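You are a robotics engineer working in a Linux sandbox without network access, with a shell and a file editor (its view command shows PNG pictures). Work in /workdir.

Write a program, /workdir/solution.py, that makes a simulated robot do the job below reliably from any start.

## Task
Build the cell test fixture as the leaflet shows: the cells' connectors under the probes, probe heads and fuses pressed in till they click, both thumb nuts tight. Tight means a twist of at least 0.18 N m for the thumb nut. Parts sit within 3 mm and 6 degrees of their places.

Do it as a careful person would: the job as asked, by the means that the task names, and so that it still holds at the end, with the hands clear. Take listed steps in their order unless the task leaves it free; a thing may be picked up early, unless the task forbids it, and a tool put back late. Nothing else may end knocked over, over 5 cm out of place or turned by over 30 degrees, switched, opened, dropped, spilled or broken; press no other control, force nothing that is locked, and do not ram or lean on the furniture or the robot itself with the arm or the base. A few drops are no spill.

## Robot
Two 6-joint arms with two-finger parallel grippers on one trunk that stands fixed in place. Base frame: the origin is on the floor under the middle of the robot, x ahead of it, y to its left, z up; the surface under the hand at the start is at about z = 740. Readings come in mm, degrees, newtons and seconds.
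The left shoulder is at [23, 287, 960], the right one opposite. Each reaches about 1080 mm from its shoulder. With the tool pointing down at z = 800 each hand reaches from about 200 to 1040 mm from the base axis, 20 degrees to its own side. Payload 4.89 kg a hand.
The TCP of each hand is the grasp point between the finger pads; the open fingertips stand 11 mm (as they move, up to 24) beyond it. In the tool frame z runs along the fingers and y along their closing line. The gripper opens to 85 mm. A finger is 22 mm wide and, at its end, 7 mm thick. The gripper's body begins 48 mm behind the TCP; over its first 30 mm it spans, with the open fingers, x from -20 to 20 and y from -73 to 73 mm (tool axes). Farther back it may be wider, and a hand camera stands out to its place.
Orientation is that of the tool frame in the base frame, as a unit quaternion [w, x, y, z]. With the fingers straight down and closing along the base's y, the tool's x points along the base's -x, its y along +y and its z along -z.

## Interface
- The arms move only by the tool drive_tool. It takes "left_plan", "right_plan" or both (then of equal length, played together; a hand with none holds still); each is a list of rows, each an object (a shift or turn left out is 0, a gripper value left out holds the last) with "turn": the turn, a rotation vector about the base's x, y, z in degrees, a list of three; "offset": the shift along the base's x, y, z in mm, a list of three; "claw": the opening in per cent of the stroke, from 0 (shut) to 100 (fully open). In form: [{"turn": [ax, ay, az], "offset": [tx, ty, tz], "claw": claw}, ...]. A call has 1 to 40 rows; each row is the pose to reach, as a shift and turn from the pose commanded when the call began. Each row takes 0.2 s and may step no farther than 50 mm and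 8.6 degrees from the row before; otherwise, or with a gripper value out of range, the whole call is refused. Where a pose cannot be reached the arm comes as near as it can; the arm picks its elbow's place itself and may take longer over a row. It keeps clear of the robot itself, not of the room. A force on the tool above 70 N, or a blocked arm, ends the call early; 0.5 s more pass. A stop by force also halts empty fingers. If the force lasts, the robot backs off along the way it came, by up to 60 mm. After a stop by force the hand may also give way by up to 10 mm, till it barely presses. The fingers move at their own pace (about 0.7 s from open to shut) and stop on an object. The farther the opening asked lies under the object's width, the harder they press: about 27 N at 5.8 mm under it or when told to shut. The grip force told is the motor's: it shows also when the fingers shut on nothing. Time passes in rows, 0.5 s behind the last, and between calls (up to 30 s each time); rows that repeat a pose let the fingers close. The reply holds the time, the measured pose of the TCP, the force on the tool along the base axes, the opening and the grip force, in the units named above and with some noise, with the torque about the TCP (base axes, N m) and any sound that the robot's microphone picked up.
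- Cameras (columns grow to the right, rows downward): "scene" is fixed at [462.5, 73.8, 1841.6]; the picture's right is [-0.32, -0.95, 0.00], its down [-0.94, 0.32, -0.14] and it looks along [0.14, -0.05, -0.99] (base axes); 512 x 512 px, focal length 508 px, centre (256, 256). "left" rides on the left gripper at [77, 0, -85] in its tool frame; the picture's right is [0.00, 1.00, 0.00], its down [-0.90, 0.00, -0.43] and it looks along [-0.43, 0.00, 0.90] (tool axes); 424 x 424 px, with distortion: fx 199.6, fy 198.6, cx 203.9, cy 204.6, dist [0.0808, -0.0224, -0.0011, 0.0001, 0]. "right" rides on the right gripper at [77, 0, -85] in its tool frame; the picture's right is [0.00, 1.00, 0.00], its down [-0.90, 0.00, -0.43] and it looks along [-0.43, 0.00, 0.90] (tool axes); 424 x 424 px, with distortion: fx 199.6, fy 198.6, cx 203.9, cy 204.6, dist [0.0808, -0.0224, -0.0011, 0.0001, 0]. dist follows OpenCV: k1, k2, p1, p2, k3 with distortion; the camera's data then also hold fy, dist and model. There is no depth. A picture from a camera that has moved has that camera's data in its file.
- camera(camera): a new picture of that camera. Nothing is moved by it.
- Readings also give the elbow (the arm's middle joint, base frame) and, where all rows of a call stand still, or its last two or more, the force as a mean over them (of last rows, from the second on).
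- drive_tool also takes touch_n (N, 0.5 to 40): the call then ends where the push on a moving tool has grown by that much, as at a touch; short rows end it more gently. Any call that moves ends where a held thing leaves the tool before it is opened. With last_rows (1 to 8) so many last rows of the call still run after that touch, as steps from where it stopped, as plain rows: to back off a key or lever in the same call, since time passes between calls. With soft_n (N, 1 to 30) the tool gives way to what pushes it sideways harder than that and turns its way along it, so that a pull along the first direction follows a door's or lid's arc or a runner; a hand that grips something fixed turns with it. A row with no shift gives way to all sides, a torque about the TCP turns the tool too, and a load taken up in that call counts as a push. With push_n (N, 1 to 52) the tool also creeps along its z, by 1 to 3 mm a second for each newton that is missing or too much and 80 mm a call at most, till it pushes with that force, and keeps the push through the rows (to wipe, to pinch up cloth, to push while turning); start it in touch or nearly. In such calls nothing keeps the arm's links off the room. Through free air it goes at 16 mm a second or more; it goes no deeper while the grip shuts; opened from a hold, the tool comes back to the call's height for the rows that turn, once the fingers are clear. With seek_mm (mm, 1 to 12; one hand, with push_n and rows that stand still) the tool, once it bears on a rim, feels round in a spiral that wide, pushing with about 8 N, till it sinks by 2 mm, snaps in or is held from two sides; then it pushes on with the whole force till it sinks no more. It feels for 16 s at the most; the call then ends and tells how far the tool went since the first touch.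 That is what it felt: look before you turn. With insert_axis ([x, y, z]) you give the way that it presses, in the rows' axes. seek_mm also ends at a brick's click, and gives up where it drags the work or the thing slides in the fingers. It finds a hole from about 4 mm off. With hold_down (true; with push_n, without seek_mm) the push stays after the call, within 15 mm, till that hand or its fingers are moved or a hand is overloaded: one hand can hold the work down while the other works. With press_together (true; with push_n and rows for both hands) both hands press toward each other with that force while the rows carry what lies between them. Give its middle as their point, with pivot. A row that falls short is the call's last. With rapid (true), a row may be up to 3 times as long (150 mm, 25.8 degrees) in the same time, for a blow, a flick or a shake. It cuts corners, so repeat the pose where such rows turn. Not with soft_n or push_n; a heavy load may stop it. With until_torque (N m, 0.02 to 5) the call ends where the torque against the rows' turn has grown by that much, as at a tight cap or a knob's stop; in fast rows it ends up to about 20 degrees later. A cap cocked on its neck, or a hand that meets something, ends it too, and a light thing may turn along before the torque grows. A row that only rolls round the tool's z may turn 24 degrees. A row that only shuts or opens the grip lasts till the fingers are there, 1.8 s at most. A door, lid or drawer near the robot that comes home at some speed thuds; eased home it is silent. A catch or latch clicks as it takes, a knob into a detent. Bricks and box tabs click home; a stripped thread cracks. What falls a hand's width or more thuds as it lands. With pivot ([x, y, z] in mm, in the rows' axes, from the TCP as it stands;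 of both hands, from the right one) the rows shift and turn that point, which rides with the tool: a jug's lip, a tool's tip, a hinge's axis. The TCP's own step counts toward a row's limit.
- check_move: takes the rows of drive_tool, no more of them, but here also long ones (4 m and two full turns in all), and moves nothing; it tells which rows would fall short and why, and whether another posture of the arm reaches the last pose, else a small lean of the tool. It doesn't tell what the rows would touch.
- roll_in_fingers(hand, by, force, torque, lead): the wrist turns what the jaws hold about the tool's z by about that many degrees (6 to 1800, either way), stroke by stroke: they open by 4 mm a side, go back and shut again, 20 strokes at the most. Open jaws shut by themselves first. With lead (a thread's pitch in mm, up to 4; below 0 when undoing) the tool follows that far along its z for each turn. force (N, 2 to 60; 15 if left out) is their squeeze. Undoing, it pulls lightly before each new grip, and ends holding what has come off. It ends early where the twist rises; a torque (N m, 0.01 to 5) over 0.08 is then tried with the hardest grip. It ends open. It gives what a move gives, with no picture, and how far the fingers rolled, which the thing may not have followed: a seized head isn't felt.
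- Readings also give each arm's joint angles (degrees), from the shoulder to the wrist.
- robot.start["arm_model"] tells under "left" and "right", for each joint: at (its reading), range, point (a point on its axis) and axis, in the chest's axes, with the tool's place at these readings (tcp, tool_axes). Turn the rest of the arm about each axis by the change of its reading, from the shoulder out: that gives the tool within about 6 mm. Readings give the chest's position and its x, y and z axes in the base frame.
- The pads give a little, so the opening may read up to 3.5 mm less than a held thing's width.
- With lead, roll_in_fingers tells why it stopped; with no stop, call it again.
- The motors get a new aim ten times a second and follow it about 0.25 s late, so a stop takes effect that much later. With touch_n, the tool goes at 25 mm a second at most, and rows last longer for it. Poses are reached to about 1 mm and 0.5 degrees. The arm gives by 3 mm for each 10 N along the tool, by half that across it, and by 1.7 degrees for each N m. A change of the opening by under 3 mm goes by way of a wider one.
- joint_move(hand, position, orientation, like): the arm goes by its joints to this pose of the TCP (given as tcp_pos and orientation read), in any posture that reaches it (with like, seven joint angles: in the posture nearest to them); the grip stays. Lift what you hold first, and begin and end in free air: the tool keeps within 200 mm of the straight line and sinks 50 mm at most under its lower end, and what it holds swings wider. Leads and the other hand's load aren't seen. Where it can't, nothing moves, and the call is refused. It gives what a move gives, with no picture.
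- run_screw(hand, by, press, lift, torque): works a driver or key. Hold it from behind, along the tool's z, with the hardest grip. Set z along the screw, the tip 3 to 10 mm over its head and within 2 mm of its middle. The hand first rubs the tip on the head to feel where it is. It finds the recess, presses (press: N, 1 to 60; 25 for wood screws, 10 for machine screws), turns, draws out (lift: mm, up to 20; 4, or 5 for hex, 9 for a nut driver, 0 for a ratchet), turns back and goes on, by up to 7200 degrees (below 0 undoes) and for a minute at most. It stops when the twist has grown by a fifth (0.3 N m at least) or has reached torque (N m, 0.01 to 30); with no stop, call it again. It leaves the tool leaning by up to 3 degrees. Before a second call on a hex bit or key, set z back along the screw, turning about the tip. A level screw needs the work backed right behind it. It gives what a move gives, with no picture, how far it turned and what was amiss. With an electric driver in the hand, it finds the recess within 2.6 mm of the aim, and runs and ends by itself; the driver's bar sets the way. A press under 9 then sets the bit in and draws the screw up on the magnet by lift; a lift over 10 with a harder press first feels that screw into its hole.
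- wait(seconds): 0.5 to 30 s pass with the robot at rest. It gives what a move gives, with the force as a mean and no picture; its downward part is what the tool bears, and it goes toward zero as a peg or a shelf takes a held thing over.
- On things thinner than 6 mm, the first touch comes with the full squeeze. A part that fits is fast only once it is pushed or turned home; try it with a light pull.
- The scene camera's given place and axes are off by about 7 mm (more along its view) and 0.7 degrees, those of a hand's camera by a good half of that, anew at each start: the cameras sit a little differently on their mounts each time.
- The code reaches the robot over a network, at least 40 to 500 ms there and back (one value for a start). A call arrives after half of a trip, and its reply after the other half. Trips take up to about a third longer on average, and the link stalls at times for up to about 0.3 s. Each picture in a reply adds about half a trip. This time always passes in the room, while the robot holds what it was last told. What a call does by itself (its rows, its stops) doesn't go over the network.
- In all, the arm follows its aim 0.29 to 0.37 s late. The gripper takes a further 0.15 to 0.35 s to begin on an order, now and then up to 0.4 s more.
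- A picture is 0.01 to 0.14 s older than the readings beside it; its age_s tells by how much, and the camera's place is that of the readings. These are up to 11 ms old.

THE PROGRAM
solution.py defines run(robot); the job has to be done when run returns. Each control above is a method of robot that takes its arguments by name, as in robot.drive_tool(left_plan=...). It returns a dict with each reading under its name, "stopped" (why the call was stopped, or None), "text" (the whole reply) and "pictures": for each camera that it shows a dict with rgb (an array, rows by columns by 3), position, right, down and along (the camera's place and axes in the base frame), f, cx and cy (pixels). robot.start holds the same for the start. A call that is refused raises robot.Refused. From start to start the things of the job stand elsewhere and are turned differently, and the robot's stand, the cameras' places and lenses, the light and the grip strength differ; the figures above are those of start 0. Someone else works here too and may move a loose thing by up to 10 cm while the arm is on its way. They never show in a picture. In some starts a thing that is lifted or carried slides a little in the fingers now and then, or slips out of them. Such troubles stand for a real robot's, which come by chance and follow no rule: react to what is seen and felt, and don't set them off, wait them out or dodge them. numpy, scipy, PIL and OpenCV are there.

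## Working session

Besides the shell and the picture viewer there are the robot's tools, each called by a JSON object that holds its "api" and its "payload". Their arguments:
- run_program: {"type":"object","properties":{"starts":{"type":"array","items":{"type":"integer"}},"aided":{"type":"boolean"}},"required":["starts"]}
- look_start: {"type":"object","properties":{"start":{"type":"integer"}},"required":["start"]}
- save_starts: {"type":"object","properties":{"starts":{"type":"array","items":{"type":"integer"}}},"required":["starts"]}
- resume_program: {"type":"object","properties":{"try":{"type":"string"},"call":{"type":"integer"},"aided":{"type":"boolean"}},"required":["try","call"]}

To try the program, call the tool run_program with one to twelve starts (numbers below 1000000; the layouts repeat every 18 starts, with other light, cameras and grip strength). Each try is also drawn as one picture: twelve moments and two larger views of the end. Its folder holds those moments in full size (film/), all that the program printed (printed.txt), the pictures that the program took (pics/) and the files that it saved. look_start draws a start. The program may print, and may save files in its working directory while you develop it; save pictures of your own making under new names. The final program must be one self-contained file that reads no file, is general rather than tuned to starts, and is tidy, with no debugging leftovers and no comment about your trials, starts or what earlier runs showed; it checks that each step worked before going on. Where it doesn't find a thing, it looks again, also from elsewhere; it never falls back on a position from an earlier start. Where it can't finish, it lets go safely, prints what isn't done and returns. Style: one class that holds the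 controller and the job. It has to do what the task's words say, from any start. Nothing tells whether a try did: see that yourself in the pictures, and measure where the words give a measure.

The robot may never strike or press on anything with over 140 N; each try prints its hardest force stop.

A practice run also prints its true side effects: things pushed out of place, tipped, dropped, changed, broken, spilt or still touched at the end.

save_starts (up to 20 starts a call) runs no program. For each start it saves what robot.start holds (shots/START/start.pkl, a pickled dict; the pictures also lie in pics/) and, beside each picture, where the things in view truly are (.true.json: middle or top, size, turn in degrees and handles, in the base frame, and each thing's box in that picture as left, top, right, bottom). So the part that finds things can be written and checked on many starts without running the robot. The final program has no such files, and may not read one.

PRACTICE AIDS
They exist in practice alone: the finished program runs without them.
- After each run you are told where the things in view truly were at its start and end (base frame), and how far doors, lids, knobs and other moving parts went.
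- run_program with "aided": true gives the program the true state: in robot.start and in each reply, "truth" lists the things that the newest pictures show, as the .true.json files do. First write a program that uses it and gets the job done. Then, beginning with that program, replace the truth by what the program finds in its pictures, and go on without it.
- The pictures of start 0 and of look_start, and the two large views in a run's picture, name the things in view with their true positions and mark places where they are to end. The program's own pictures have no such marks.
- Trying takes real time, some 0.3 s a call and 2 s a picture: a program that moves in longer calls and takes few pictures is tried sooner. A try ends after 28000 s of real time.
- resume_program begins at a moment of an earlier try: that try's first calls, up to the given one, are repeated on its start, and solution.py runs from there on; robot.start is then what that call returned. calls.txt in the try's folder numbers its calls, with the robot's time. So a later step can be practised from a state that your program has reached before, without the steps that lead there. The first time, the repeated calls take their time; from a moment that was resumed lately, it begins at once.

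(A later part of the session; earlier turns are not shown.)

```bash
cd /workdir && ls -la . src tmp && wc -l src/* && cat build.py && cat src/a_geometry.py
```

```text
.:
total 112
drwxr-xr-x  8 agent agent  4096 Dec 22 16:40 .
drwxr-xr-x 22 root  root   4096 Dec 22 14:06 ..
-rw-r--r--  1 agent agent   382 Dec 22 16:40 build.py
drwxr-xr-x  2 agent agent  4096 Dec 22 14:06 pics
drwxr-xr-x 31 agent agent  4096 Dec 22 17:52 runs
drwxr-xr-x 20 agent agent  4096 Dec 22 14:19 shots
-rw-r--r--  1 agent agent 70244 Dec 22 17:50 solution.py
drwxr-xr-x  2 agent agent  4096 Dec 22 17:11 src
drwxr-xr-x  3 agent agent  4096 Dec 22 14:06 start0
drwxr-xr-x  5 agent agent  4096 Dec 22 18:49 tmp

src:
total 92
drwxr-xr-x 2 agent agent  4096 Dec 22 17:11 .
drwxr-xr-x 8 agent agent  4096 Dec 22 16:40 ..
-rw-r--r-- 1 agent agent  8417 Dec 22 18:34 a_geometry.py
-rw-r--r-- 1 agent agent  8808 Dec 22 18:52 b_parts.py
-rw-r--r-- 1 agent agent 20869 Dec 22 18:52 c_vision.py
-rw-r--r-- 1 agent agent  2266 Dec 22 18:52 d_arms.py
-rw-r--r-- 1 agent agent 31024 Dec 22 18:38 e_job.py

tmp:
total 16808
drwxr-xr-x 5 agent agent    4096 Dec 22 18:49 .
drwxr-xr-x 8 agent agent    4096 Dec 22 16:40 ..
-rw-r--r-- 1 agent agent  722687 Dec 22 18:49 a.png
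-rw-r--r-- 1 agent agent  750370 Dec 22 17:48 b.png
-rw-r--r-- 1 agent agent    1676 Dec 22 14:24 base_x.py
-rw-r--r-- 1 agent agent    1845 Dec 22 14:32 cal0.py
-rw-r--r-- 1 agent agent    1277 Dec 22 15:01 col.py
-rw-r--r-- 1 agent agent     641 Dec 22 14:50 data.py
-rw-r--r-- 1 agent agent    6848 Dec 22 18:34 debug.py
-rw-r--r-- 1 agent agent     946 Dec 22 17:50 drop.py
-rw-r--r-- 1 agent agent    1082 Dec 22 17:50 dropdata.py
-rw-r--r-- 1 agent agent   23331 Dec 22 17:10 e_job_v1.py
-rw-r--r-- 1 agent agent     396 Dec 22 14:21 geo.py
-rw-r--r-- 1 agent agent 1498034 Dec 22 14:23 leaf0.png
-rw-r--r-- 1 agent agent 1382670 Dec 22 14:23 leaf1.png
-rw-r--r-- 1 agent agent 1176199 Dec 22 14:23 leaf2.png
-rw-r--r-- 1 agent agent    1510 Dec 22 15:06 lib.py
drwxr-xr-x 2 agent agent    4096 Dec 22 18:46 loc
-rw-r--r-- 1 agent agent     356 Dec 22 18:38 loc.sh
-rw-r--r-- 1 agent agent     966 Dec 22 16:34 m1.py
-rw-r--r-- 1 agent agent    1825 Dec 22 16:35 m2.py
-rw-r--r-- 1 agent agent     638 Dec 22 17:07 m3.py
-rw-r--r-- 1 agent agent    1466 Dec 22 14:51 m_base.py
-rw-r--r-- 1 agent agent    1331 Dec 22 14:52 m_base2.py
-rw-r--r-- 1 agent agent    1949 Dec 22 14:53 m_parts.py
-rw-r--r-- 1 agent agent    3300 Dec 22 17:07 meas.py
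-rw-r--r-- 1 agent agent    9228 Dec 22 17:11 mock.py
drwxr-xr-x 4 agent agent    4096 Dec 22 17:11 mockrun
-rw-r--r-- 1 agent agent     842 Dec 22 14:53 mounts.pkl
-rw-r--r-- 1 agent agent    2174 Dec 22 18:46 o1
-rw-r--r-- 1 agent agent    2140 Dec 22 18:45 o2
-rw-r--r-- 1 agent agent    3120 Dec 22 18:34 off.py
-rw-r--r-- 1 agent agent    1380 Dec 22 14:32 ortho.py
-rw-r--r-- 1 agent agent 2151630 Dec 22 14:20 s0.png
-rw-r--r-- 1 agent agent 2072363 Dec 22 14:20 s4.png
-rw-r--r-- 1 agent agent 2184292 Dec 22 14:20 scenes0.png
-rw-r--r-- 1 agent agent 2156141 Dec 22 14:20 scenes1.png
-rw-r--r-- 1 agent agent 2226979 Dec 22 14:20 scenes2.png
-rw-r--r-- 1 agent agent  638103 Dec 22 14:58 sheet.png
-rw-r--r-- 1 agent agent     760 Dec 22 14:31 sheet.py
-rwxr-xr-x 1 agent agent     331 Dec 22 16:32 show.sh
drwxr-xr-x 2 agent agent    4096 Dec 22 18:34 src_v2
-rw-r--r-- 1 agent agent    1212 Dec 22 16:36 t1.py
-rw-r--r-- 1 agent agent     552 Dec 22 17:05 t2.py
-rw-r--r-- 1 agent agent    1066 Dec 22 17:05 t3.py
-rw-r--r-- 1 agent agent     548 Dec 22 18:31 t_cases.py
-rw-r--r-- 1 agent agent    1358 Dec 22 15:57 t_find.py
-rw-r--r-- 1 agent agent    1118 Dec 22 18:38 t_loc.py
-rw-r--r-- 1 agent agent     561 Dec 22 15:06 t_mask.py
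-rw-r--r-- 1 agent agent     712 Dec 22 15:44 t_mos.py
-rw-r--r-- 1 agent agent     720 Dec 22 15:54 t_mos2.py
-rw-r--r-- 1 agent agent    1013 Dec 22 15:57 t_plan.py
-rw-r--r-- 1 agent agent    1465 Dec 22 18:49 t_s1.py
-rw-r--r-- 1 agent agent     681 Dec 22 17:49 t_s5.py
-rw-r--r-- 1 agent agent     625 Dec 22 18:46 t_view.py
-rw-r--r-- 1 agent agent    1154 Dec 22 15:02 tones.py
-rw-r--r-- 1 agent agent     998 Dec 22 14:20 tr.py
-rw-r--r-- 1 agent agent    1020 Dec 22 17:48 v.py
-rw-r--r-- 1 agent agent     200 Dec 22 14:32 x4.npy
  215 src/a_geometry.py
  182 src/b_parts.py
  400 src/c_vision.py
   48 src/d_arms.py
  650 src/e_job.py
 1495 total
import sys,glob
src='\n\n'.join(open(f).read() for f in sorted(glob.glob('/workdir/src/*.py')))
if 'debug' in sys.argv[1:]: src+='\n\n'+open('/workdir/tmp/debug.py').read()
for a in sys.argv[1:]:
    if ':' in a: r,n=a.split(':'); src+=f'\n_RESUME = ({r!r}, {int(n)})\n'
    if a.endswith('.py'): src+='\n'+open('/workdir/tmp/'+a).read()
open('/workdir/solution.py','w').write(src)
"""Builds the cell test fixture with two arms, guided by their hand cameras and force readings.

Lengths are in mm and angles in degrees. A pose is a 4 x 4 matrix. A thing's own frame has its
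origin in the middle of its underside.
"""
from collections import namedtuple
from functools import cache
from itertools import product
from types import SimpleNamespace

import cv2
import numpy as np
from scipy.ndimage import map_coordinates
from scipy.spatial.transform import Rotation

# ---------------------------------------------------------------- poses


def shift(x=0.0, y=0.0, z=0.0):
    pose = np.eye(4)
    pose[:3, 3] = x, y, z
    return pose


def turn(x=0.0, y=0.0, z=0.0):
    pose = np.eye(4)
    pose[:3, :3] = cv2.Rodrigues(np.radians([x, y, z], dtype=float))[0]
    return pose


def motion(values):
    return shift(*values[:3]) @ turn(*values[3:6])


def inverse(pose):
    return np.linalg.inv(pose)


def carry(pose, points):
    return np.asarray(points) @ pose[:3, :3].T + pose[:3, 3]


def turn_between(start, end):
    return Rotation.from_matrix(end[:3, :3] @ start[:3, :3].T).as_rotvec(degrees=True)


def between(start, end, share):
    pose = turn(*share * turn_between(start, end)) @ start
    pose[:3, 3] = start[:3, 3] + share * (end - start)[:3, 3]
    return pose


def yaw_of(pose):
    return np.degrees(np.arctan2(pose[1, 0], pose[0, 0]))


def tilt_of(axis):
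    return np.degrees(np.arccos(np.clip(axis[2], -1, 1)))


def length(vector):
    return np.linalg.norm(vector, axis=-1)


def wrapped(angle):
    return (angle + 180.0) % 360.0 - 180.0


# ---------------------------------------------------------------- shapes
# A shape is a list of upright blocks. A block with no height is a mark on a surface.

Block = namedtuple("Block", "round x y wide deep foot top tone")


def box(x, y, wide, deep, foot, top, tone=None):
    return Block(False, x, y, wide, deep, foot, top, tone)


def disc(x, y, across, foot, top, tone=None):
    return Block(True, x, y, across, across, foot, top, tone)


def solids(blocks):
    return [block for block in blocks if block.top > block.foot]


def skin(block, step):
    """Points all over a block's surface, at most step apart."""
    size = np.array([block.wide, block.deep, block.top - block.foot])
    counts = np.maximum(np.ceil(size / step).astype(int) + 1, [5, 5, 2] if block.round else 2)
    unit = np.array(list(product(*(np.linspace(-1, 1, count) for count in counts))))
    unit = unit[np.abs(unit).max(1) == 1]
    if block.round:
        flat = unit[:, :2]
        flat *= (np.abs(flat).max(1) / np.maximum(length(flat), 1e-9))[:, None]
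    return unit * size / 2 + [block.x, block.y, (block.top + block.foot) / 2]


def facets(blocks, step):
    """Patches all over a shape's surface: their middles, their areas as normals, and their tones."""
    points, areas = [], []
    for block in solids(blocks):
        size = np.array([block.wide, block.deep, block.top - block.foot])
        counts = np.ceil(size / step).astype(int)
        for axis, sign in product(range(3), (1, -1)):
            ranges = [[sign] if index == axis else (2 * np.arange(count) + 1) / count - 1
                      for index, count in enumerate(counts)]
            unit = np.array(list(product(*ranges)))
            normals = np.tile(sign * np.eye(3)[axis], (len(unit), 1))
            if block.round:
                flat = unit[:, :2]
                flat *= (np.abs(flat).max(1) / np.maximum(length(flat), 1e-9))[:, None]
                normals = np.pi / 4 * (normals if axis == 2 else unit * [1, 1, 0])
            points.append(unit * size / 2 + [block.x, block.y, (block.top + block.foot) / 2])
            areas.append(normals * size.prod() / size[axis] / len(unit))
    points, areas = np.concatenate(points), np.concatenate(areas)
    outer = gaps_to(blocks, points + 0.1 * areas / length(areas)[:, None]) > 0
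    tones = np.full(len(points), None)
    for block in blocks:
        tones[gaps_to([block._replace(top=block.top + 0.01)], points) < 0.02] = block.tone
    return points[outer], areas[outer], tones[outer]


@cache
def hull(block):
    return skin(block, 60)


def gaps_to(blocks, points):
    """How far each point is from a shape; below zero where it lies inside."""
    nearest = np.full(len(points), np.inf)
    for block in solids(blocks):
        half = np.array([block.wide, block.deep, block.top - block.foot]) / 2
        offset = np.abs(points - [block.x, block.y, (block.top + block.foot) / 2])
        if block.round:
            offset[:, 0], offset[:, 1] = length(offset[:, :2]), 0
        beyond = offset - half
        nearest = np.minimum(nearest, length(np.maximum(beyond, 0)) + np.minimum(beyond.max(1), 0))
    return nearest


def distance(blocks, points):
    return gaps_to(blocks, points).min() if len(points) else np.inf


def joined(pairs):
    return tuple(np.concatenate(column) for column in zip(*pairs))


def line(start, end, step):
    """Points along a straight edge, clear of its ends, and the way that it runs at each."""
    span = length(end - start)
    count = max(1, int((span - 1.5) / step))
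    share = (0.75 + (np.arange(count) + 0.5) / count * (span - 1.5)) / span
    return start + share[:, None] * (end - start), np.tile((end - start) / span, (count, 1))


def rim(block, z, step):
    """Points round a block at height z, and the way that the edge runs at each."""
    a, b = block.wide / 2, block.deep / 2
    if block.round:
        angle = np.linspace(0, 2 * np.pi, max(12, int(2 * np.pi * a / step)), endpoint=False)
        flat = a * np.c_[np.cos(angle), np.sin(angle)]
        ways = np.c_[-np.sin(angle), np.cos(angle), 0 * angle]
        return np.c_[flat + [block.x, block.y], 0 * angle + z], ways
    corners = np.array([[-a, -b, 0], [a, -b, 0], [a, b, 0], [-a, b, 0]]) + [block.x, block.y, z]
    return joined(line(p, q, step) for p, q in zip(corners, np.roll(corners, -1, 0)))


def hidden(points, eye, blocks, margin):
    """Which points lie behind one of the blocks, these grown by margin, as seen from eye."""
    ray = eye - points
    ray[np.abs(ray) < 1e-9] = 1e-9
    result = np.zeros(len(points), bool)
    for block in solids(blocks):
        half = np.array([block.wide, block.deep, block.top - block.foot]) / 2 + margin
        start = points - [block.x, block.y, (block.top + block.foot) / 2]
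        one, two = (-half - start) / ray, (half - start) / ray
        enter, leave = np.minimum(one, two), np.maximum(one, two)
        if block.round:
            square = (ray[:, :2] ** 2).sum(1)
            middle = -(ray[:, :2] * start[:, :2]).sum(1) / square
            inside = middle ** 2 - ((start[:, :2] ** 2).sum(1) - half[0] ** 2) / square
            span = np.sign(inside) * np.sqrt(np.abs(inside))
            enter[:, :2], leave[:, :2] = (middle - span)[:, None], (middle + span)[:, None]
        result |= np.maximum(enter.max(1), 0) < np.minimum(leave.min(1), 1)
    return result


def face_edges(blocks, eye, step):
    """The edges round those level faces of a shape that are turned toward eye."""
    return joined(rim(block, block.top if eye[2] > 0 else block.foot, step) for block in blocks)


def outline_edges(blocks, eye, step):
    """The edges that bound a shape as seen from eye, and those of its marks."""
    found = []
    for block in solids(blocks):
        found += [rim(block, block.top, step), rim(block, block.foot, step)]
        if block.round:
            away = eye[:2] - [block.x, block.y]
            spread = np.arccos(min(1.0, block.wide / 2 / max(length(away), 1e-6)))
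            angle = np.arctan2(away[1], away[0]) + np.array([spread, -spread])
            uprights = block.wide / 2 * np.c_[np.cos(angle), np.sin(angle)]
        else:
            uprights = np.array(list(product((-0.5, 0.5), repeat=2))) * [block.wide, block.deep]
        for x, y in uprights + [block.x, block.y]:
            found.append(line(np.array([x, y, block.foot]), np.array([x, y, block.top]), step))
    points, ways = joined(found)
    aside = np.cross(points - eye, ways)
    aside *= 0.2 / np.maximum(length(aside), 1e-9)[:, None]
    inner = [hidden(eye + 2 * (points + side * aside - eye), eye, blocks, 0) for side in (1, -1)]
    bounding = ~(inner[0] & inner[1])
    marks = [rim(block, block.top, step) for block in blocks if block.top == block.foot]
    return joined([(points[bounding], ways[bounding]), *marks])
```

```bash
cd /workdir && cat src/b_parts.py
```

```text
# ---------------------------------------------------------------- the fixture and its parts

PLATE = 18.0
POST_X, POST_Y, POST_TOP = 90.0, 42.5, 72.0
WINDOW_X = 34.0
SOCKET_XS, SOCKET_Y, SOCKET_TOP = (40.0, 82.0), -44.5, 33.0
NEST_FLOOR = 9.0
HEAD_POCKETS, FUSE_POCKETS = (-75, 25), (-25, 75)
CELL_REST_X, CELL_REST_TOP = 43.0, 14.0
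SIGNS = (1, -1)
STROKE = 85.0
ON_END, ON_FACE, ON_TOP = turn(y=90), turn(x=90), turn(x=180)

# A way to hold a part: the direction that the fingers close along, the width there, the height of
# the grip, how far it lies from the part's middle, how low the fingertips may go, what it costs.
Grip = namedtuple("Grip", "direction width z along low cost", defaults=(0, 1.5, 0))


def spread_out(grip, *distances):
    """A grip, and the same at these distances to either side of it."""
    return [grip] + [grip._replace(along=side * along, cost=along / 3)
                     for along in distances for side in SIGNS]


def make_kind(name, blocks, symmetry, grips=(), falls=(), by_outline=False, reversible=False):
    """A kind of thing.

    symmetry: the turn after which it looks the same, 0 if it is round.
    falls: the turns that take it from upright to the other stances in which it can rest.
    by_outline: whether its flanks look like its top, so that only its outline can be measured.
    reversible: whether either end may be its top.
    """
    step = max(6.0, max(block.deep for block in blocks) / 20)
    body = np.concatenate([skin(block, step) for block in solids(blocks)])
    body = body[gaps_to(blocks, body) > -1]
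    return SimpleNamespace(
        name=name, blocks=blocks, symmetry=symmetry, grips=grips, stances=(np.eye(4), *falls),
        by_outline=by_outline, reversible=reversible, body=body, height=body[:, 2].max(),
        middle=np.array([0, 0, body[:, 2].mean()]), radius=length(body[:, :2]).max())


def nest_kind(name, deep, hole_y, tone):
    wide, wall, corner, top = 48.6, 3.3, 17, 14
    blocks = [box(0, 0, wide, deep, 0, NEST_FLOOR, tone)]
    for end in SIGNS:
        blocks += [box(0, end * (deep - wall) / 2, wide, wall, NEST_FLOOR, top, tone),
                   *(disc(0, end * hole_y, 6.5, z, z) for z in (0, NEST_FLOOR))]
        blocks += [box(side * (wide - wall) / 2, end * (deep - corner) / 2, wall, corner,
                       NEST_FLOOR, top, tone) for side in SIGNS]
    grips = spread_out(Grip(0, wide, 4.5), deep / 2 - 12)
    if deep < STROKE - 14:
        grips.append(Grip(90, deep, 4.5, cost=10))
    return make_kind(name, blocks, 180, grips, [ON_TOP])


def cell_kind(name, long, wide):
    flap, top = 14.6, 3.2
    blocks = [box(-flap / 2, 0, long - flap, wide, 0, top, "foil"),
              box((long - flap) / 2, 0, flap, wide - 1.3, 0, 1.3, "foil"),
              box(long / 2 - 28.3, 8.1, 21.5, 13.7, top, top, "label"),
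              box(long / 2 - 10.1, -11.4, 4.2, 7.6, 1.3, 1.3, "brass")]
    grips = spread_out(Grip(90, wide, top / 2, low=-0.6), long / 2 - flap - 2)
    return make_kind(name, blocks, 360, grips, [ON_TOP], by_outline=True)


def ring_kind(name, across, height, grip_z, tone, hole_tone, by_outline):
    blocks = [disc(0, 0, across, 0, height, tone),
              *(disc(0, 0, 8.6, z, z, hole_tone) for z in (0, height))]
    return make_kind(name, blocks, 0, [Grip(90, across, grip_z)], [ON_END], by_outline, True)


def plug_kind(name, blocks):
    cap = blocks[0]
    grips = [Grip(90, cap.deep + 0.6, cap.top - 8, low=cap.foot + 1.5),
             Grip(0, cap.wide + 0.6, cap.top - 8, low=cap.foot + 1.5, cost=5)]
    return make_kind(name, blocks, 180, grips, [ON_END, ON_FACE, ON_TOP], by_outline=True)


BASE = make_kind("base", [
    box(0, 0, 219.6, 134.7, 0, PLATE, "brown"),
    box(-50, -58.5, 95.6, 12.3, PLATE, PLATE, "white"),
    box(61, -47.5, 86, 30, PLATE, SOCKET_TOP, "dark"),
    *(box(x, SOCKET_Y, 20.8, 8.8, SOCKET_TOP, SOCKET_TOP) for x in SOCKET_XS),
    *(box(x, -58.1, 24.2, 8.3, SOCKET_TOP, SOCKET_TOP, tone)
      for x, tone in zip(SOCKET_XS, ("red", "yellow"))),
    *(disc(side * POST_X, POST_Y, 4, PLATE, POST_TOP) for side in SIGNS),
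    *(disc(x, y, 3, PLATE, 24.7)
      for x, y in ((-45, 39.5), (-45, -20.5), (22.6, 39.5), (22.6, 9.5))),
], 360)
LONG_NEST = nest_kind("long nest", 99.6, 30, "white")
SHORT_NEST = nest_kind("short nest", 69.4, 15, "violet")
LONG_CELL = cell_kind("long cell", 88.1, 36.6)
SHORT_CELL = cell_kind("short cell", 57.6, 37.8)
SLEEVE = ring_kind("sleeve", 18, 26, 18, "brass", "bore", by_outline=True)
BUSH = ring_kind("bush", 22, 10, 5, "white", "gap", by_outline=False)
BAR = make_kind("bar", [
    box(0, 0, 208.2, 28.3, 0, 10, "white"), box(0, 0, 25, 21, 10, 18, "dark"),
    *(disc(side * POST_X, 0, 8.7, z, z) for side in SIGNS for z in (0, 10)),
    *(box(side * WINDOW_X, 0, 18.5, 13, z, z, "gap") for side in SIGNS for z in (0, 10)),
], 180, [*spread_out(Grip(90, 28, 5), 30, 60), Grip(0, 25, 14, low=11.5, cost=15)], [ON_TOP])
HEAD = plug_kind("probe head", [
    box(0, 0, 25.4, 19, 22, 37.6, "green"), box(0, 0, 16, 12, 7, 22, "green"),
    box(0, 0, 6, 2, 0, 7)])
RED_FUSE, YELLOW_FUSE = (
    plug_kind(f"{tone} fuse", [box(0, 0, 25.3, 11.6, 12, 29.6, tone),
                               box(0, 0, 19.5, 6, 0, 12, tone)]) for tone in ("red", "yellow"))
NUT = make_kind("thumb nut", [disc(0, 0, 27.5, 10, 20, "dark"), disc(0, 0, 17.7, 0, 10, "dark")],
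                0, [Grip(90, 28, 15)], [ON_END, ON_TOP], by_outline=True)
HOLDER = make_kind("parts holder", [
    box(0, 0, 210, 44, 0, 26, "white"),
    *(box(x, 0, 19.5, 15.4, 26, 26, "gap") for x in HEAD_POCKETS),
    *(box(x, 0, 21.4, 9.6, 26, 26, "gap") for x in FUSE_POCKETS),
], 360)
CELL_REST = make_kind("cell rest", [
    box(0, 0, 170, 100, 0, 4, "white"),
    box(CELL_REST_X, 0, 21, 80, 4, CELL_REST_TOP, "white"),
    box(-CELL_REST_X, 0, 21, 52, 4, CELL_REST_TOP, "white"),
    box(CELL_REST_X, 0, 37, 88, CELL_REST_TOP, CELL_REST_TOP, "foil"),
    box(-CELL_REST_X, 0, 38, 58, CELL_REST_TOP, CELL_REST_TOP, "foil"),
], 360)
LEAFLET = make_kind("leaflet", [
    box(40, 0, 80, 420, 0, 0, "paper"), box(45, -135, 50, 90, 0, 0, "brown"),
    box(100, 0, 40, 440, 0, 0, "any"),
    *(box((193 + x) / 2, 0, 193 - x, 420, x * 1.73, x * 1.73 + 26.5) for x in np.arange(10) * 15.3),
], 360)


def alike(kind, pose):
    """The poses that differ from this one only by the thing's symmetry."""
    ends = [pose, pose @ shift(z=kind.height) @ ON_TOP] if kind.reversible else [pose]
    return [end @ turn(z=yaw) for end in ends for yaw in range(0, 360, kind.symmetry or 30)]


def apart(kind, one, two):
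    """By how much a thing is shifted and turned between two poses, its symmetry aside."""
    two = max(alike(kind, two), key=lambda pose: np.trace(pose[:3, :3].T @ one[:3, :3]))
    angle = length(turn_between(one, two)) if kind.symmetry else tilt_of(two[:3, 2] @ one[:3, :3])
    return length(carry(one, kind.middle) - carry(two, kind.middle)), angle


def rested(kind, pose):
    """The pose, shifted so that the thing stands on the level z = 0, over the origin."""
    return shift(*-carry(pose, kind.middle)[:2], -carry(pose, kind.body)[:, 2].min()) @ pose


def levelled(kind, pose):
    """The pose with the thing tipped, about its middle, into the stance that is nearest to it."""
    if not kind.symmetry:
        pose = pose @ turn(z=np.degrees(np.arctan2(pose[2, 1], pose[2, 0])))
    ups = [(stance @ other)[2, :3] for stance in kind.stances for other in alike(kind, np.eye(4))]
    up = pose[:3, :3] @ max(ups, key=lambda up: up @ pose[2, :3])
    axis, middle = np.cross(up, [0, 0, 1]), shift(*carry(pose, kind.middle))
    return middle @ turn(*axis * tilt_of(up) / max(length(axis), 1e-9)) @ inverse(middle) @ pose


# ---------------------------------------------------------------- the hands

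DOWN = turn(y=180)
PAD_HALF = 11.0


def fingertip(opening):
    """How far the fingertips stand beyond the TCP at this opening."""
    return np.interp(opening, [0, 12, 28, 48, 66, 85], [23.8, 24.2, 23.8, 21.1, 17.2, 10.6])


def hand_shape(opening):
    """The gripper in its tool frame, without the camera."""
    tip, half = fingertip(opening), opening / 2
    blocks = [disc(0, 0, 76, -135, -68)]
    for side in SIGNS:
        for wide, inner, outer, start, end in (
                (22, half, half + 7.5, 0, 19), (22, half, half + 13, 19, 38),
                (28, half, half + 22, 36, 44), (28, half, half + 31, 44, 62),
                (40, half - 4, half + 12, 40, 62), (40, 0, half / 2 + 45, 62, 100)):
            blocks.append(box(0, side * (inner + outer) / 2, wide, outer - inner,
                              tip - end, tip - start))
    return blocks


CAMERA_SHAPE = [box(66, 0, 76, 50, -125, -68), disc(0, 0, 100, -290, -130)]
CAMERA_CORNERS = np.concatenate([hull(block) for block in CAMERA_SHAPE])
```

```bash
cd /workdir && cat src/c_vision.py
```

```text
# ---------------------------------------------------------------- pictures

SWATCHES = {"table": (52, 103, 155), "violet": (62, 106, 196), "brown": (150, 108, 73),
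            "green": (77, 168, 102), "scarlet": (208, 68, 66), "pink": (235, 140, 138),
            "gold": (230, 200, 75), "straw": (250, 232, 130), "white": (150, 150, 150)}
BLENDS = {"red": {"scarlet": 1, "pink": 1}, "yellow": {"gold": 1, "straw": 1},
          "brass": {"yellow": 1, "brown": 1, "white": 0.3}, "bore": {"brown": 1, "dark": 1}}
TELLTALES = {"brass": "yellow", "bore": "yellow", "foil": "dark", "label": "white"}
LOOKALIKES = {"brass": ("yellow",), "yellow": ("brass",), "foil": ("dark",), "dark": ("foil", "gap"),
              "white": ("label",), "label": ("white",)}
UNSEEN = 0.3
FOUND, CLEAR = 0.3, 0.55


def chroma(colours):
    logs = np.log(colours / colours.mean(-1, keepdims=True) + 0.1)
    return logs - logs.mean(-1, keepdims=True)


def tones_of(rgb):
    """Each pixel's share (0 to 255) in each tone. The table's blue tells the light and the cast."""
    rgb = cv2.GaussianBlur(np.float32(rgb), (0, 0), 0.6) + 1
    red, green, blue = np.moveaxis(rgb, -1, 0)
    table = rgb[(blue > 1.25 * green) & (green > 1.4 * red) & (blue > 60)]
    if len(table) > 3000:
        rgb = rgb * SWATCHES["table"] / np.median(table, 0)
    swatches = chroma(np.array(list(SWATCHES.values())) + 4.0)
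    apart = ((chroma(rgb + 4)[..., None, :] - swatches) ** 2).sum(-1)
    shares = np.exp((apart.min(-1, keepdims=True) - apart) / 0.008)
    tones = dict(zip(SWATCHES, np.moveaxis(shares / shares.sum(-1, keepdims=True), -1, 0)))
    grey, brightness = tones["white"], rgb.mean(-1)
    tones["white"] = grey * np.interp(brightness, [105, 135], [0, 1])
    tones["dark"] = grey * np.interp(brightness, [105, 135], [1, 0])
    tones["foil"] = grey * np.interp(brightness, [90, 220], [1, 0])
    tones["label"] = grey - tones["foil"]
    tones["paper"] = 1 - tones["table"]
    for name, blend in BLENDS.items():
        tones[name] = sum(share * tones[tone] for tone, share in blend.items())
    return {name: np.uint8(255 * shares.clip(0, 1) + 0.5) for name, shares in tones.items()}


def make_view(picture, mount, blockers):
    """A picture with its camera. mount corrects the camera's given pose; blockers hide things."""
    given = np.eye(4)
    axes = np.array([picture["right"], picture["down"], picture["along"]], float).T
    given[:3, :3], given[:3, 3] = Rotation.from_matrix(axes).as_matrix(), picture["position"]
    rgb = np.asarray(picture["rgb"], np.uint8)
    return SimpleNamespace(
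        rgb=rgb, tones=tones_of(rgb), given=given, mount=mount, blockers=blockers,
        focal=np.array([picture["f"], picture.get("fy", picture["f"])]),
        centre=np.array([picture["cx"], picture["cy"]]), dist=picture.get("dist", np.zeros(5)))


def camera_pose(view, mount=None):
    return view.given @ motion(view.mount if mount is None else mount)


def project(view, points, mount=None):
    return pixels_of(view, carry(inverse(camera_pose(view, mount)), points))


def pixels_of(view, local):
    depth = np.maximum(local[..., 2], 1.0)
    a, b = np.clip(local[..., 0] / depth, -1.5, 1.5), np.clip(local[..., 1] / depth, -1.5, 1.5)
    k1, k2, p1, p2 = map(float, view.dist[:4])
    square = a * a + b * b
    scale = 1 + k1 * square + k2 * square * square
    return view.centre + view.focal * np.stack(
        [a * scale + 2 * p1 * a * b + p2 * (square + 2 * a * a),
         b * scale + 2 * p2 * a * b + p1 * (square + 2 * b * b)], -1)


def fill(canvas, pixels, value):
    outline = cv2.convexHull(np.round(pixels * 16).astype(np.int32))
    cv2.fillConvexPoly(canvas, outline, value, shift=4)


def free_pixels(view, blockers):
    """The part of a picture that neither the hand nor one of the blockers covers."""
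    free = np.ones(view.rgb.shape[:2], np.float32)
    for blocks, pose in [*view.blockers, *blockers]:
        for block in blocks:
            fill(free, project(view, carry(pose, hull(block))), 0)
    return cv2.erode(free, np.ones((3, 3)))


# ---------------------------------------------------------------- finding things by their tones


def ground(views, tones, blockers, middle, span, pitch):
    """Maps of the tones on a level square round middle, as the steepest views show them."""
    half = int(span / pitch / 8 + 1) * 8
    spots, coarse = (np.dstack([*np.meshgrid(steps, steps), np.zeros((len(steps),) * 2)]) + middle
                     for steps in (np.arange(0.5 - half, half) * pitch,
                                   np.arange(4 - half, half, 8) * pitch))
    total = np.full(spots.shape[:2], 1e-6, np.float32)
    maps = {tone: UNSEEN * total for tone in tones}
    for view in views:
        away = coarse - camera_pose(view)[:3, 3]
        pixels, weight = (cv2.resize(values.astype(np.float32), total.shape) for values in
                          (project(view, coarse), (away[..., 2] / length(away)) ** 8))
        weight *= cv2.remap(free_pixels(view, blockers), pixels, None, cv2.INTER_NEAREST)
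        total += weight
        for tone in tones:
            maps[tone] += weight / 255 * cv2.remap(view.tones[tone], pixels, None, cv2.INTER_LINEAR)
    return spots, {tone: shares / total for tone, shares in maps.items()}


def table_outline(views, middle, span):
    """The corners of the table top, as far as the views show it."""
    spots, maps = ground(views, ["table"], [], middle, span, 4)
    blue = cv2.erode((maps["table"] > 0.7).astype(np.uint8), np.ones((5, 5)))
    _, labels, sizes, _ = cv2.connectedComponentsWithStats(blue)
    largest = labels == 1 + sizes[1:, cv2.CC_STAT_AREA].argmax()
    return cv2.convexHull(spots[largest][:, :2].astype(np.float32))[:, 0]


def stencils(kind, pose, eye, pitch):
    """For each tone, the weights that score a thing at this pose on the level z = 0.

    The tones of its top count for it, and its main tone counts against it just outside its outline.
    """
    blocks = [block for block in kind.blocks if block.tone]
    tones = list(dict.fromkeys(block.tone for block in blocks))
    bodies = [carry(pose, hull(block)) for block in blocks]
    shadows = [(eye + (body - eye) * eye[2] / (eye[2] - body[:, 2:]))[:, :2] for body in bodies]
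    uppers = [body[:, 2] > body[:, 2].mean() - 0.01 for body in bodies]
    fine, band = pitch / 3, max(5.5, kind.radius / 20)
    half = int((max(np.abs(shadow).max() for shadow in shadows) + band + 4) / pitch)
    size = 2 * half + 1
    labels = np.full((3 * size,) * 2, 255, np.uint8)
    for index in np.argsort([body[:, 2].max() + 0.01 * number * pose[2, 2]
                             for number, body in enumerate(bodies)]):
        corners = shadows[index] / fine + 3 * half + 1
        fill(labels, corners, 254)
        fill(labels, corners[uppers[index]], tones.index(blocks[index].tone))
    areas = {tone: labels == index for index, tone in enumerate(tones)}
    bare = labels == 255
    outside = cv2.distanceTransform(np.uint8(bare | areas.pop("any", False)), cv2.DIST_L2, 3) * fine
    against = bare & (outside > 1.5) & (outside < 1.5 + band) | areas.pop("gap", False)
    weights = {tone: area / np.sqrt(area.sum() + 1) for tone, area in areas.items()}
    total = sum(weight.sum() for weight in weights.values())
    weights[tones[0]] -= against * weights[tones[0]].sum() / against.sum()
    return {tone: 9 * cv2.resize(weight / total, (size, size), interpolation=cv2.INTER_AREA)
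            for tone, weight in weights.items()}


def search(kind, stance, views, blockers, middle, span, outline):
    """The best score (1 at most) and pose of a thing within span of middle and in the outline.

    stance is how it rests, as its pose on the level of middle when it is not turned.
    """
    pitch = max(1.0, span / 270, min(kind.radius / 36, 3.5), np.sqrt(kind.radius * span) / 55)
    period = kind.symmetry if abs(stance[2, 2]) > 0.98 else 360
    yaws = np.arange(0, max(period, 1), min(15, 90 * pitch / kind.radius))
    level = middle + [0, 0, carry(stance, hull(kind.blocks[0]))[:, 2].max()]
    eye = camera_pose(views[0])[:3, 3] - level if len(views) == 1 else np.array([0, 0, 1e4])
    tones = {block.tone for block in kind.blocks} - {None, "gap", "any"}
    spots, maps = ground(views, tones, blockers, level, span + min(kind.radius, 120) + 10, pitch)
    allowed = np.zeros(spots.shape[:2], np.uint8)
    fill(allowed, (outline - spots[0, 0, :2]) / pitch, 1)
    barred = (allowed == 0) | (np.abs(spots - level).max(-1) > span)
    best = -np.inf, None
    for yaw in yaws:
        pose = shift(z=middle[2] - level[2]) @ turn(z=yaw) @ stance
        scores = sum(cv2.filter2D(maps[tone], -1, weights)
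                     for tone, weights in stencils(kind, pose, eye, pitch).items())
        scores[barred] = -1
        place = np.unravel_index(scores.argmax(), scores.shape)
        if scores[place] > best[0]:
            best = scores[place], shift(*spots[place]) @ pose
    return best


# ---------------------------------------------------------------- measuring things by their edges

# A pose, the share of the thing's edge points that the pictures bear out, and their number.
Match = namedtuple("Match", "pose support count")


def trace(view, kind, pose, reach, blockers):
    """Looks for a thing's edges within reach pixels of where they are expected."""
    eye = camera_pose(view)[:3, 3]
    own_eye = carry(inverse(pose), eye)
    step = max(1.0, 2 * length(own_eye) / view.focal[0])
    by_outline = kind.by_outline or abs(pose[2, 2]) < 0.7
    points, ways = (outline_edges if by_outline else face_edges)(kind.blocks, own_eye, step)
    placed = carry(pose, points)
    pixels = project(view, placed)
    seen = ~hidden(points, own_eye, kind.blocks, -0.05)
    seen &= ((pixels > reach + 3) & (pixels < view.rgb.shape[0] - reach - 4)).all(1)
    for blocks, where in [*view.blockers, *blockers]:
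        back = inverse(where)
        seen &= ~hidden(carry(back, placed), carry(back, eye), blocks, 0.5)
    along = project(view, carry(pose, points + 0.1 * ways)) - pixels
    seen &= length(along) > 0.03 * view.focal[0] / length(placed - eye)
    points, pixels, along = points[seen], pixels[seen], along[seen]
    normals = along[:, ::-1] * [1, -1] / length(along)[:, None]
    steps = np.arange(-reach - 1, reach + 1.01, 0.25)
    spots = pixels[:, None] + steps[:, None] * normals[:, None]
    colours = np.stack([map_coordinates(view.rgb[..., channel], spots.T[::-1], float, 1).T
                        for channel in range(3)], -1)
    slope = length(colours[:, 6:] - colours[:, :-6]) / 1.5
    before, middle, after = slope[:, :-2], slope[:, 1:-1], slope[:, 2:]
    offsets = steps[4:-4]
    merit = np.where((middle >= before) & (middle > after) & (middle > 6),
                     np.sqrt(middle) * np.exp(-(offsets / reach) ** 2), 0)
    best = np.arange(len(points)), merit.argmax(1)
    bend = np.minimum(before[best] - 2 * middle[best] + after[best], -1e-6)
    offset = offsets[best[1]] + 0.125 * (before[best] - after[best]) / bend
    met = merit[best] > 0
    return SimpleNamespace(
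        view=view, sought=len(points), points=points[met], normals=normals[met],
        pixels=(pixels + offset[:, None] * normals)[met],
        weights=np.minimum(middle[best] / 40, 1)[met])


def misses(traced, pose, mount=None):
    """How many pixels each traced edge point lies from the thing at this pose."""
    expected = project(traced.view, carry(pose, traced.points), mount)
    return ((expected - traced.pixels) * traced.normals).sum(1)


def slopes(function, values):
    """A function's result and its Jacobian at values."""
    result = function(values)
    return result, np.array([(function(values + nudge) - result) / 1e-3
                             for nudge in 1e-3 * np.eye(len(values))]).T


def fit(kind, pose, views, blockers, spread, reaches=(4, 3, 2, 1.5), axes=np.eye(4)):
    """Moves a pose till the thing's edges lie on those seen.

    spread is how far it may be off: three shifts and three turns, along the given axes.
    """
    frame = axes.copy()
    frame[:3, 3] = carry(pose, kind.middle)
    own = inverse(frame) @ pose
    doubt = np.diag(1 / np.square(np.maximum(spread, 1e-3)))
    change = np.zeros(6)
    for reach in reaches:
        traces = [trace(view, kind, frame @ motion(change) @ own, reach, blockers) for view in views]
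        for _ in range(3):
            errors, jacobian = slopes(lambda values: np.concatenate(
                [misses(traced, frame @ motion(values) @ own) for traced in traces]), change)
            weights = np.concatenate([traced.weights for traced in traces])
            weighted = jacobian.T * weights / (1 + (4 * errors / reach) ** 2)
            change -= np.linalg.solve(weighted @ jacobian + doubt, weighted @ errors + doubt @ change)
    sought = max(sum(traced.sought for traced in traces), 20)
    return Match(frame @ motion(change) @ own, np.sum(np.abs(errors) < 0.8) / sought, sought)


def fit_mount(things, views):
    """Corrects the mount that the views share by things that lie flat on known levels."""
    mount = views[0].mount
    for reach in (9, 7, 5, 4, 3, 2, 2, 1.5):
        traces = [[trace(view, thing.kind, thing.pose, reach, shapes_of(things, thing))
                   for view in views] for thing in things]
        for _ in range(3):
            doubt = 1 / np.square([4, 4, 4, 0.5, 0.5, 0.5] + [10, 10, 5] * len(things))
            normal, gradient = np.diag(doubt), doubt * np.pad(mount, (0, 3 * len(things)))
            for index, thing in enumerate(things):
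                errors, jacobian = slopes(lambda values: np.concatenate(
                    [misses(traced, slid(thing.pose, values[6:]), values[:6])
                     for traced in traces[index]]), np.pad(mount, (0, 3)))
                weights = np.concatenate([traced.weights for traced in traces[index]])
                weighted = jacobian.T * weights / (1 + (4 * errors / reach) ** 2)
                unknowns = np.r_[:6, 6 + 3 * index:9 + 3 * index]
                normal[np.ix_(unknowns, unknowns)] += weighted @ jacobian
                gradient[unknowns] += weighted @ errors
            change = -np.linalg.solve(normal, gradient)
            mount += change[:6]
            for thing, values in zip(things, change[6:].reshape(-1, 3)):
                thing.pose = slid(thing.pose, values)


def slid(pose, values):
    return pose @ shift(*values[:2]) @ turn(z=values[2])


def shapes_of(things, *but):
    return [(thing.kind.blocks, thing.pose) for thing in things
            if thing.pose is not None and not any(thing is other for other in but)]


# ---------------------------------------------------------------- finding a thing however it lies


def evidence(view, tone, known):
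    """How much each pixel speaks for or against a new thing of this tone among the known things."""
    explained, covered = np.zeros((2, *view.rgb.shape[:2]), np.float32)
    for blocks, pose in known:
        for block in blocks:
            pixels = project(view, carry(pose, hull(block)))
            fill(covered, pixels, 1)
            if block.tone in (None, "paper", tone, *LOOKALIKES.get(tone, ())) and (
                    block.top > block.foot or block.tone != "foil"):
                fill(explained, pixels, 1)
    explained, covered = (cv2.dilate(area, np.ones((5, 5))) for area in (explained, covered))
    shares, telltale = view.tones[tone] / 255, view.tones[TELLTALES.get(tone, tone)] / 255
    values = np.where(covered, telltale * (1 - 0.85 * explained) - (1 - shares) / 2, 2 * shares - 1)
    return np.pad(np.where(free_pixels(view, []), values, -0.05), 1, constant_values=-0.05)


def pose_scorer(kind, views, known):
    """A function that tells, for many poses at once, how many mm2 of the views speak for each."""
    points, areas, tones = facets(kind.blocks, max(3.5, kind.radius / 8))
    names = sorted({tone for tone in tones if tone in views[0].tones})
    toned = np.isin(tones, names)
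    points, areas = np.float32(points[toned].T), np.float32(areas[toned].T)
    layers = np.array([names.index(tone) for tone in tones[toned]])
    maps = [np.float32([evidence(view, tone, known) for tone in names]) for view in views]

    def score(poses, least=-1):
        total = np.zeros(len(poses))
        for (view, values), first in product(zip(views, maps), range(0, len(poses), 200)):
            local = np.float32(inverse(camera_pose(view)) @ poses[first:first + 200])
            sight = -np.einsum("pij,pi->pj", local[:, :3, :3], local[:, :3, 3])
            facing = np.maximum(sight / length(sight)[:, None] @ areas, 0)
            pixels = pixels_of(view, np.swapaxes(local[:, :3, :3] @ points + local[:, :3, 3:], 1, 2))
            columns, rows = np.clip(pixels + 1.5, 0, values.shape[1] - 1).astype(int).T
            total[first:first + 200] += (facing * values[layers, rows.T, columns.T].clip(least)).sum(1)
        return total / len(views)

    return score


def climb(kind, score, poses, sizes, level, random):
    """Improves each pose by random steps of the given sizes. Gives the poses and their scores."""
    middle, spread = kind.middle, kind.body.var(0)
    corners = np.concatenate([hull(block) for block in solids(kind.blocks)])
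    for size in sizes:
        steps = size * random.normal(size=(len(poses), 16, 6)) * random.random((len(poses), 16, 6))
        steps[:, 0] = 0
        shifts, turns = np.hsplit(steps.reshape(-1, 6), 2)
        change = np.tile(np.eye(4), (len(shifts), 1, 1))
        change[:, :3, :3] = Rotation.from_rotvec(turns / np.sqrt(spread.sum() - spread)).as_matrix()
        change[:, :3, 3] = middle + shifts - change[:, :3, :3] @ middle
        trials = np.repeat(poses, 16, 0) @ change
        trials[:, 2, 3] = np.maximum(trials[:, 2, 3], level - (trials[:, 2, :3] @ corners.T).min(1))
        scores = score(trials).reshape(-1, 16)
        poses = trials[16 * np.arange(len(poses)) + scores.argmax(1)]
    return poses, scores.max(1)


def likely_poses(kind, score, place, span):
    """Poses within span of a place on the table that the tones speak for, in every stance."""
    random = np.random.default_rng(0)
    turns = np.array([[turn(z=yaw) @ stance @ shift(*-kind.middle) for yaw in range(0, 360, 30)]
                      for stance in kind.stances])
    count = int(np.clip(100 * (span / kind.radius) ** 2, 3000, 20000))
    spots = place + random.uniform([-span, -span, 2], [span, span, 70], (count, 3))
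    poses = random.choice(turns.reshape(-1, 4, 4), count)
    poses[:, :3, 3] += spots
    promise = score(poses, least=0)
    enough, sizes = 0.3 * promise.max(), np.geomspace(0.25 * kind.radius, 1.5, 9)
    for _ in range(6):
        if promise.max() <= enough:
            return
        spot = spots[promise.argmax()]
        promise[length((spots - spot)[:, :2]) < 12 + kind.radius / 2] = 0
        for seeds in shift(*spot) @ turns:
            poses, scores = climb(kind, score, seeds, sizes, place[2], random)
            poses, scores = climb(kind, score, poses[np.argsort(-scores)[:3]],
                                  np.geomspace(3, 0.4, 12), place[2], random)
            yield from poses[scores > 0]


def unrest(kind, pose, known, level):
    """By how much a thing at this pose would float over what is under it, or sink into it."""
    points = carry(pose, kind.body)
    gaps = np.min([gaps_to(blocks, carry(inverse(where), points)) for blocks, where in known], 0)
    gaps[kind.body[:, 2] < min([grip.low for grip in kind.grips], default=0) - 2] *= 0.2
    return abs(min(gaps.min(), points[:, 2].min() - level))


def recognise(kind, views, known, place, span, guesses):
    """The pose of a thing near a place that its tones and edges bear out best, if any does."""
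    score, middle = pose_scorer(kind, views, known), shift(*kind.middle)
    tried, rated = [], [(0, None)]

    def rate(start, tilt, bonus):
        match = fit(kind, start, views, known, [4, 4, 4, tilt, tilt, 15], (5, 4, 3, 2, 1.5))
        if match.support > CLEAR and match.count > 50:
            bonus -= 0.04 * max(0, unrest(kind, match.pose, known, place[2]) - 2.5)
            rated.append((match.count * (match.support + bonus - 0.5)
                          + score(match.pose[None])[0] / 20, match.pose))
        return match

    for pose in (*guesses, *likely_poses(kind, score, place, span)):
        for flip in (np.eye(4), ON_TOP, turn(y=180), turn(z=180)):
            start = pose @ middle @ flip @ inverse(middle)
            if any(np.less(apart(kind, start, other), (3, 8)).all() for other in tried):
                continue
            tried.append(start)
            match = rate(start, 15, 0)
            if match.support < 0.4:
                break
            rate(levelled(kind, match.pose), 0, 0.06)
    return max(rated, key=lambda option: option[0])[1]
```

```bash
cd /workdir && cat src/d_arms.py
```

```text
# ---------------------------------------------------------------- the arms

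SIDES = {"left": 1, "right": -1}
ARM_REACH, WRIST_ASIDE, WRIST_LINK, TOOL_LENGTH, JOINT_RADIUS = 805.0, 134.0, 100.0, 242.0, 62.0


def arm_at(shoulder, side, pose):
    """How the arm stands for a tool pose: its heading, its spare reach and its wrist's joints."""
    centre = pose[:3, 3] - TOOL_LENGTH * pose[:3, 2]
    out = centre - shoulder
    aside = np.arcsin(min(1.0, WRIST_ASIDE / length(out[:2])))
    heading = np.arctan2(out[1], out[0]) + side * aside
    across = np.array([-np.sin(heading), np.cos(heading), 0])
    link = np.cross(pose[:3, 2], across)
    first = centre - WRIST_LINK * link / length(link)
    forearm = first + side * WRIST_ASIDE * across
    return SimpleNamespace(heading=np.degrees(heading), joints=np.array([centre, first, forearm]),
                           spare=ARM_REACH - length(forearm - shoulder))


def coordinates(pose, heading):
    """A tool pose as place, lean and spin, the spin within half a turn of the arm's heading."""
    lean = np.cross([0, 0, -1], pose[:3, 2])
    lean *= tilt_of(-pose[:3, 2]) / max(length(lean), 1e-9)
    spin = yaw_of(turn(*-lean) @ pose @ DOWN)
    return np.r_[pose[:3, 3], lean[:2], heading + wrapped(spin - heading)]


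def tool_pose(values):
    return shift(*values[:3]) @ turn(*values[3:5]) @ turn(z=values[5]) @ DOWN


def grasp_on(kind, grip, flip, angle, stances):
    """The tool's pose in a part's frame, as deep as the floor under each of the stances allows.

    The hand is turned by flip about the part's axis, and leans by angle about its closing line.
    """
    middle = carry(turn(z=grip.direction - 90), [grip.along, 0, grip.z])
    axes = turn(z=grip.direction + flip - 90) @ turn(y=angle) @ DOWN
    ups = [stance[2, :3] for stance in stances]
    aside = np.clip(12 * np.mean(ups, 0) @ axes[:3, 0], -6, 6)
    depth = 6.0
    for up in ups:
        floor = (kind.body @ up).min() + (grip.low if up[2] > 0.9 else min(grip.low, 1.5))
        slope = up @ axes[:3, 0]
        room = up @ middle + aside * slope - PAD_HALF * abs(slope) - floor
        depth = min(depth, room / max(-up @ axes[:3, 2], 0.1))
    return shift(*middle) @ axes @ shift(aside, 0, depth - fingertip(grip.width))
```

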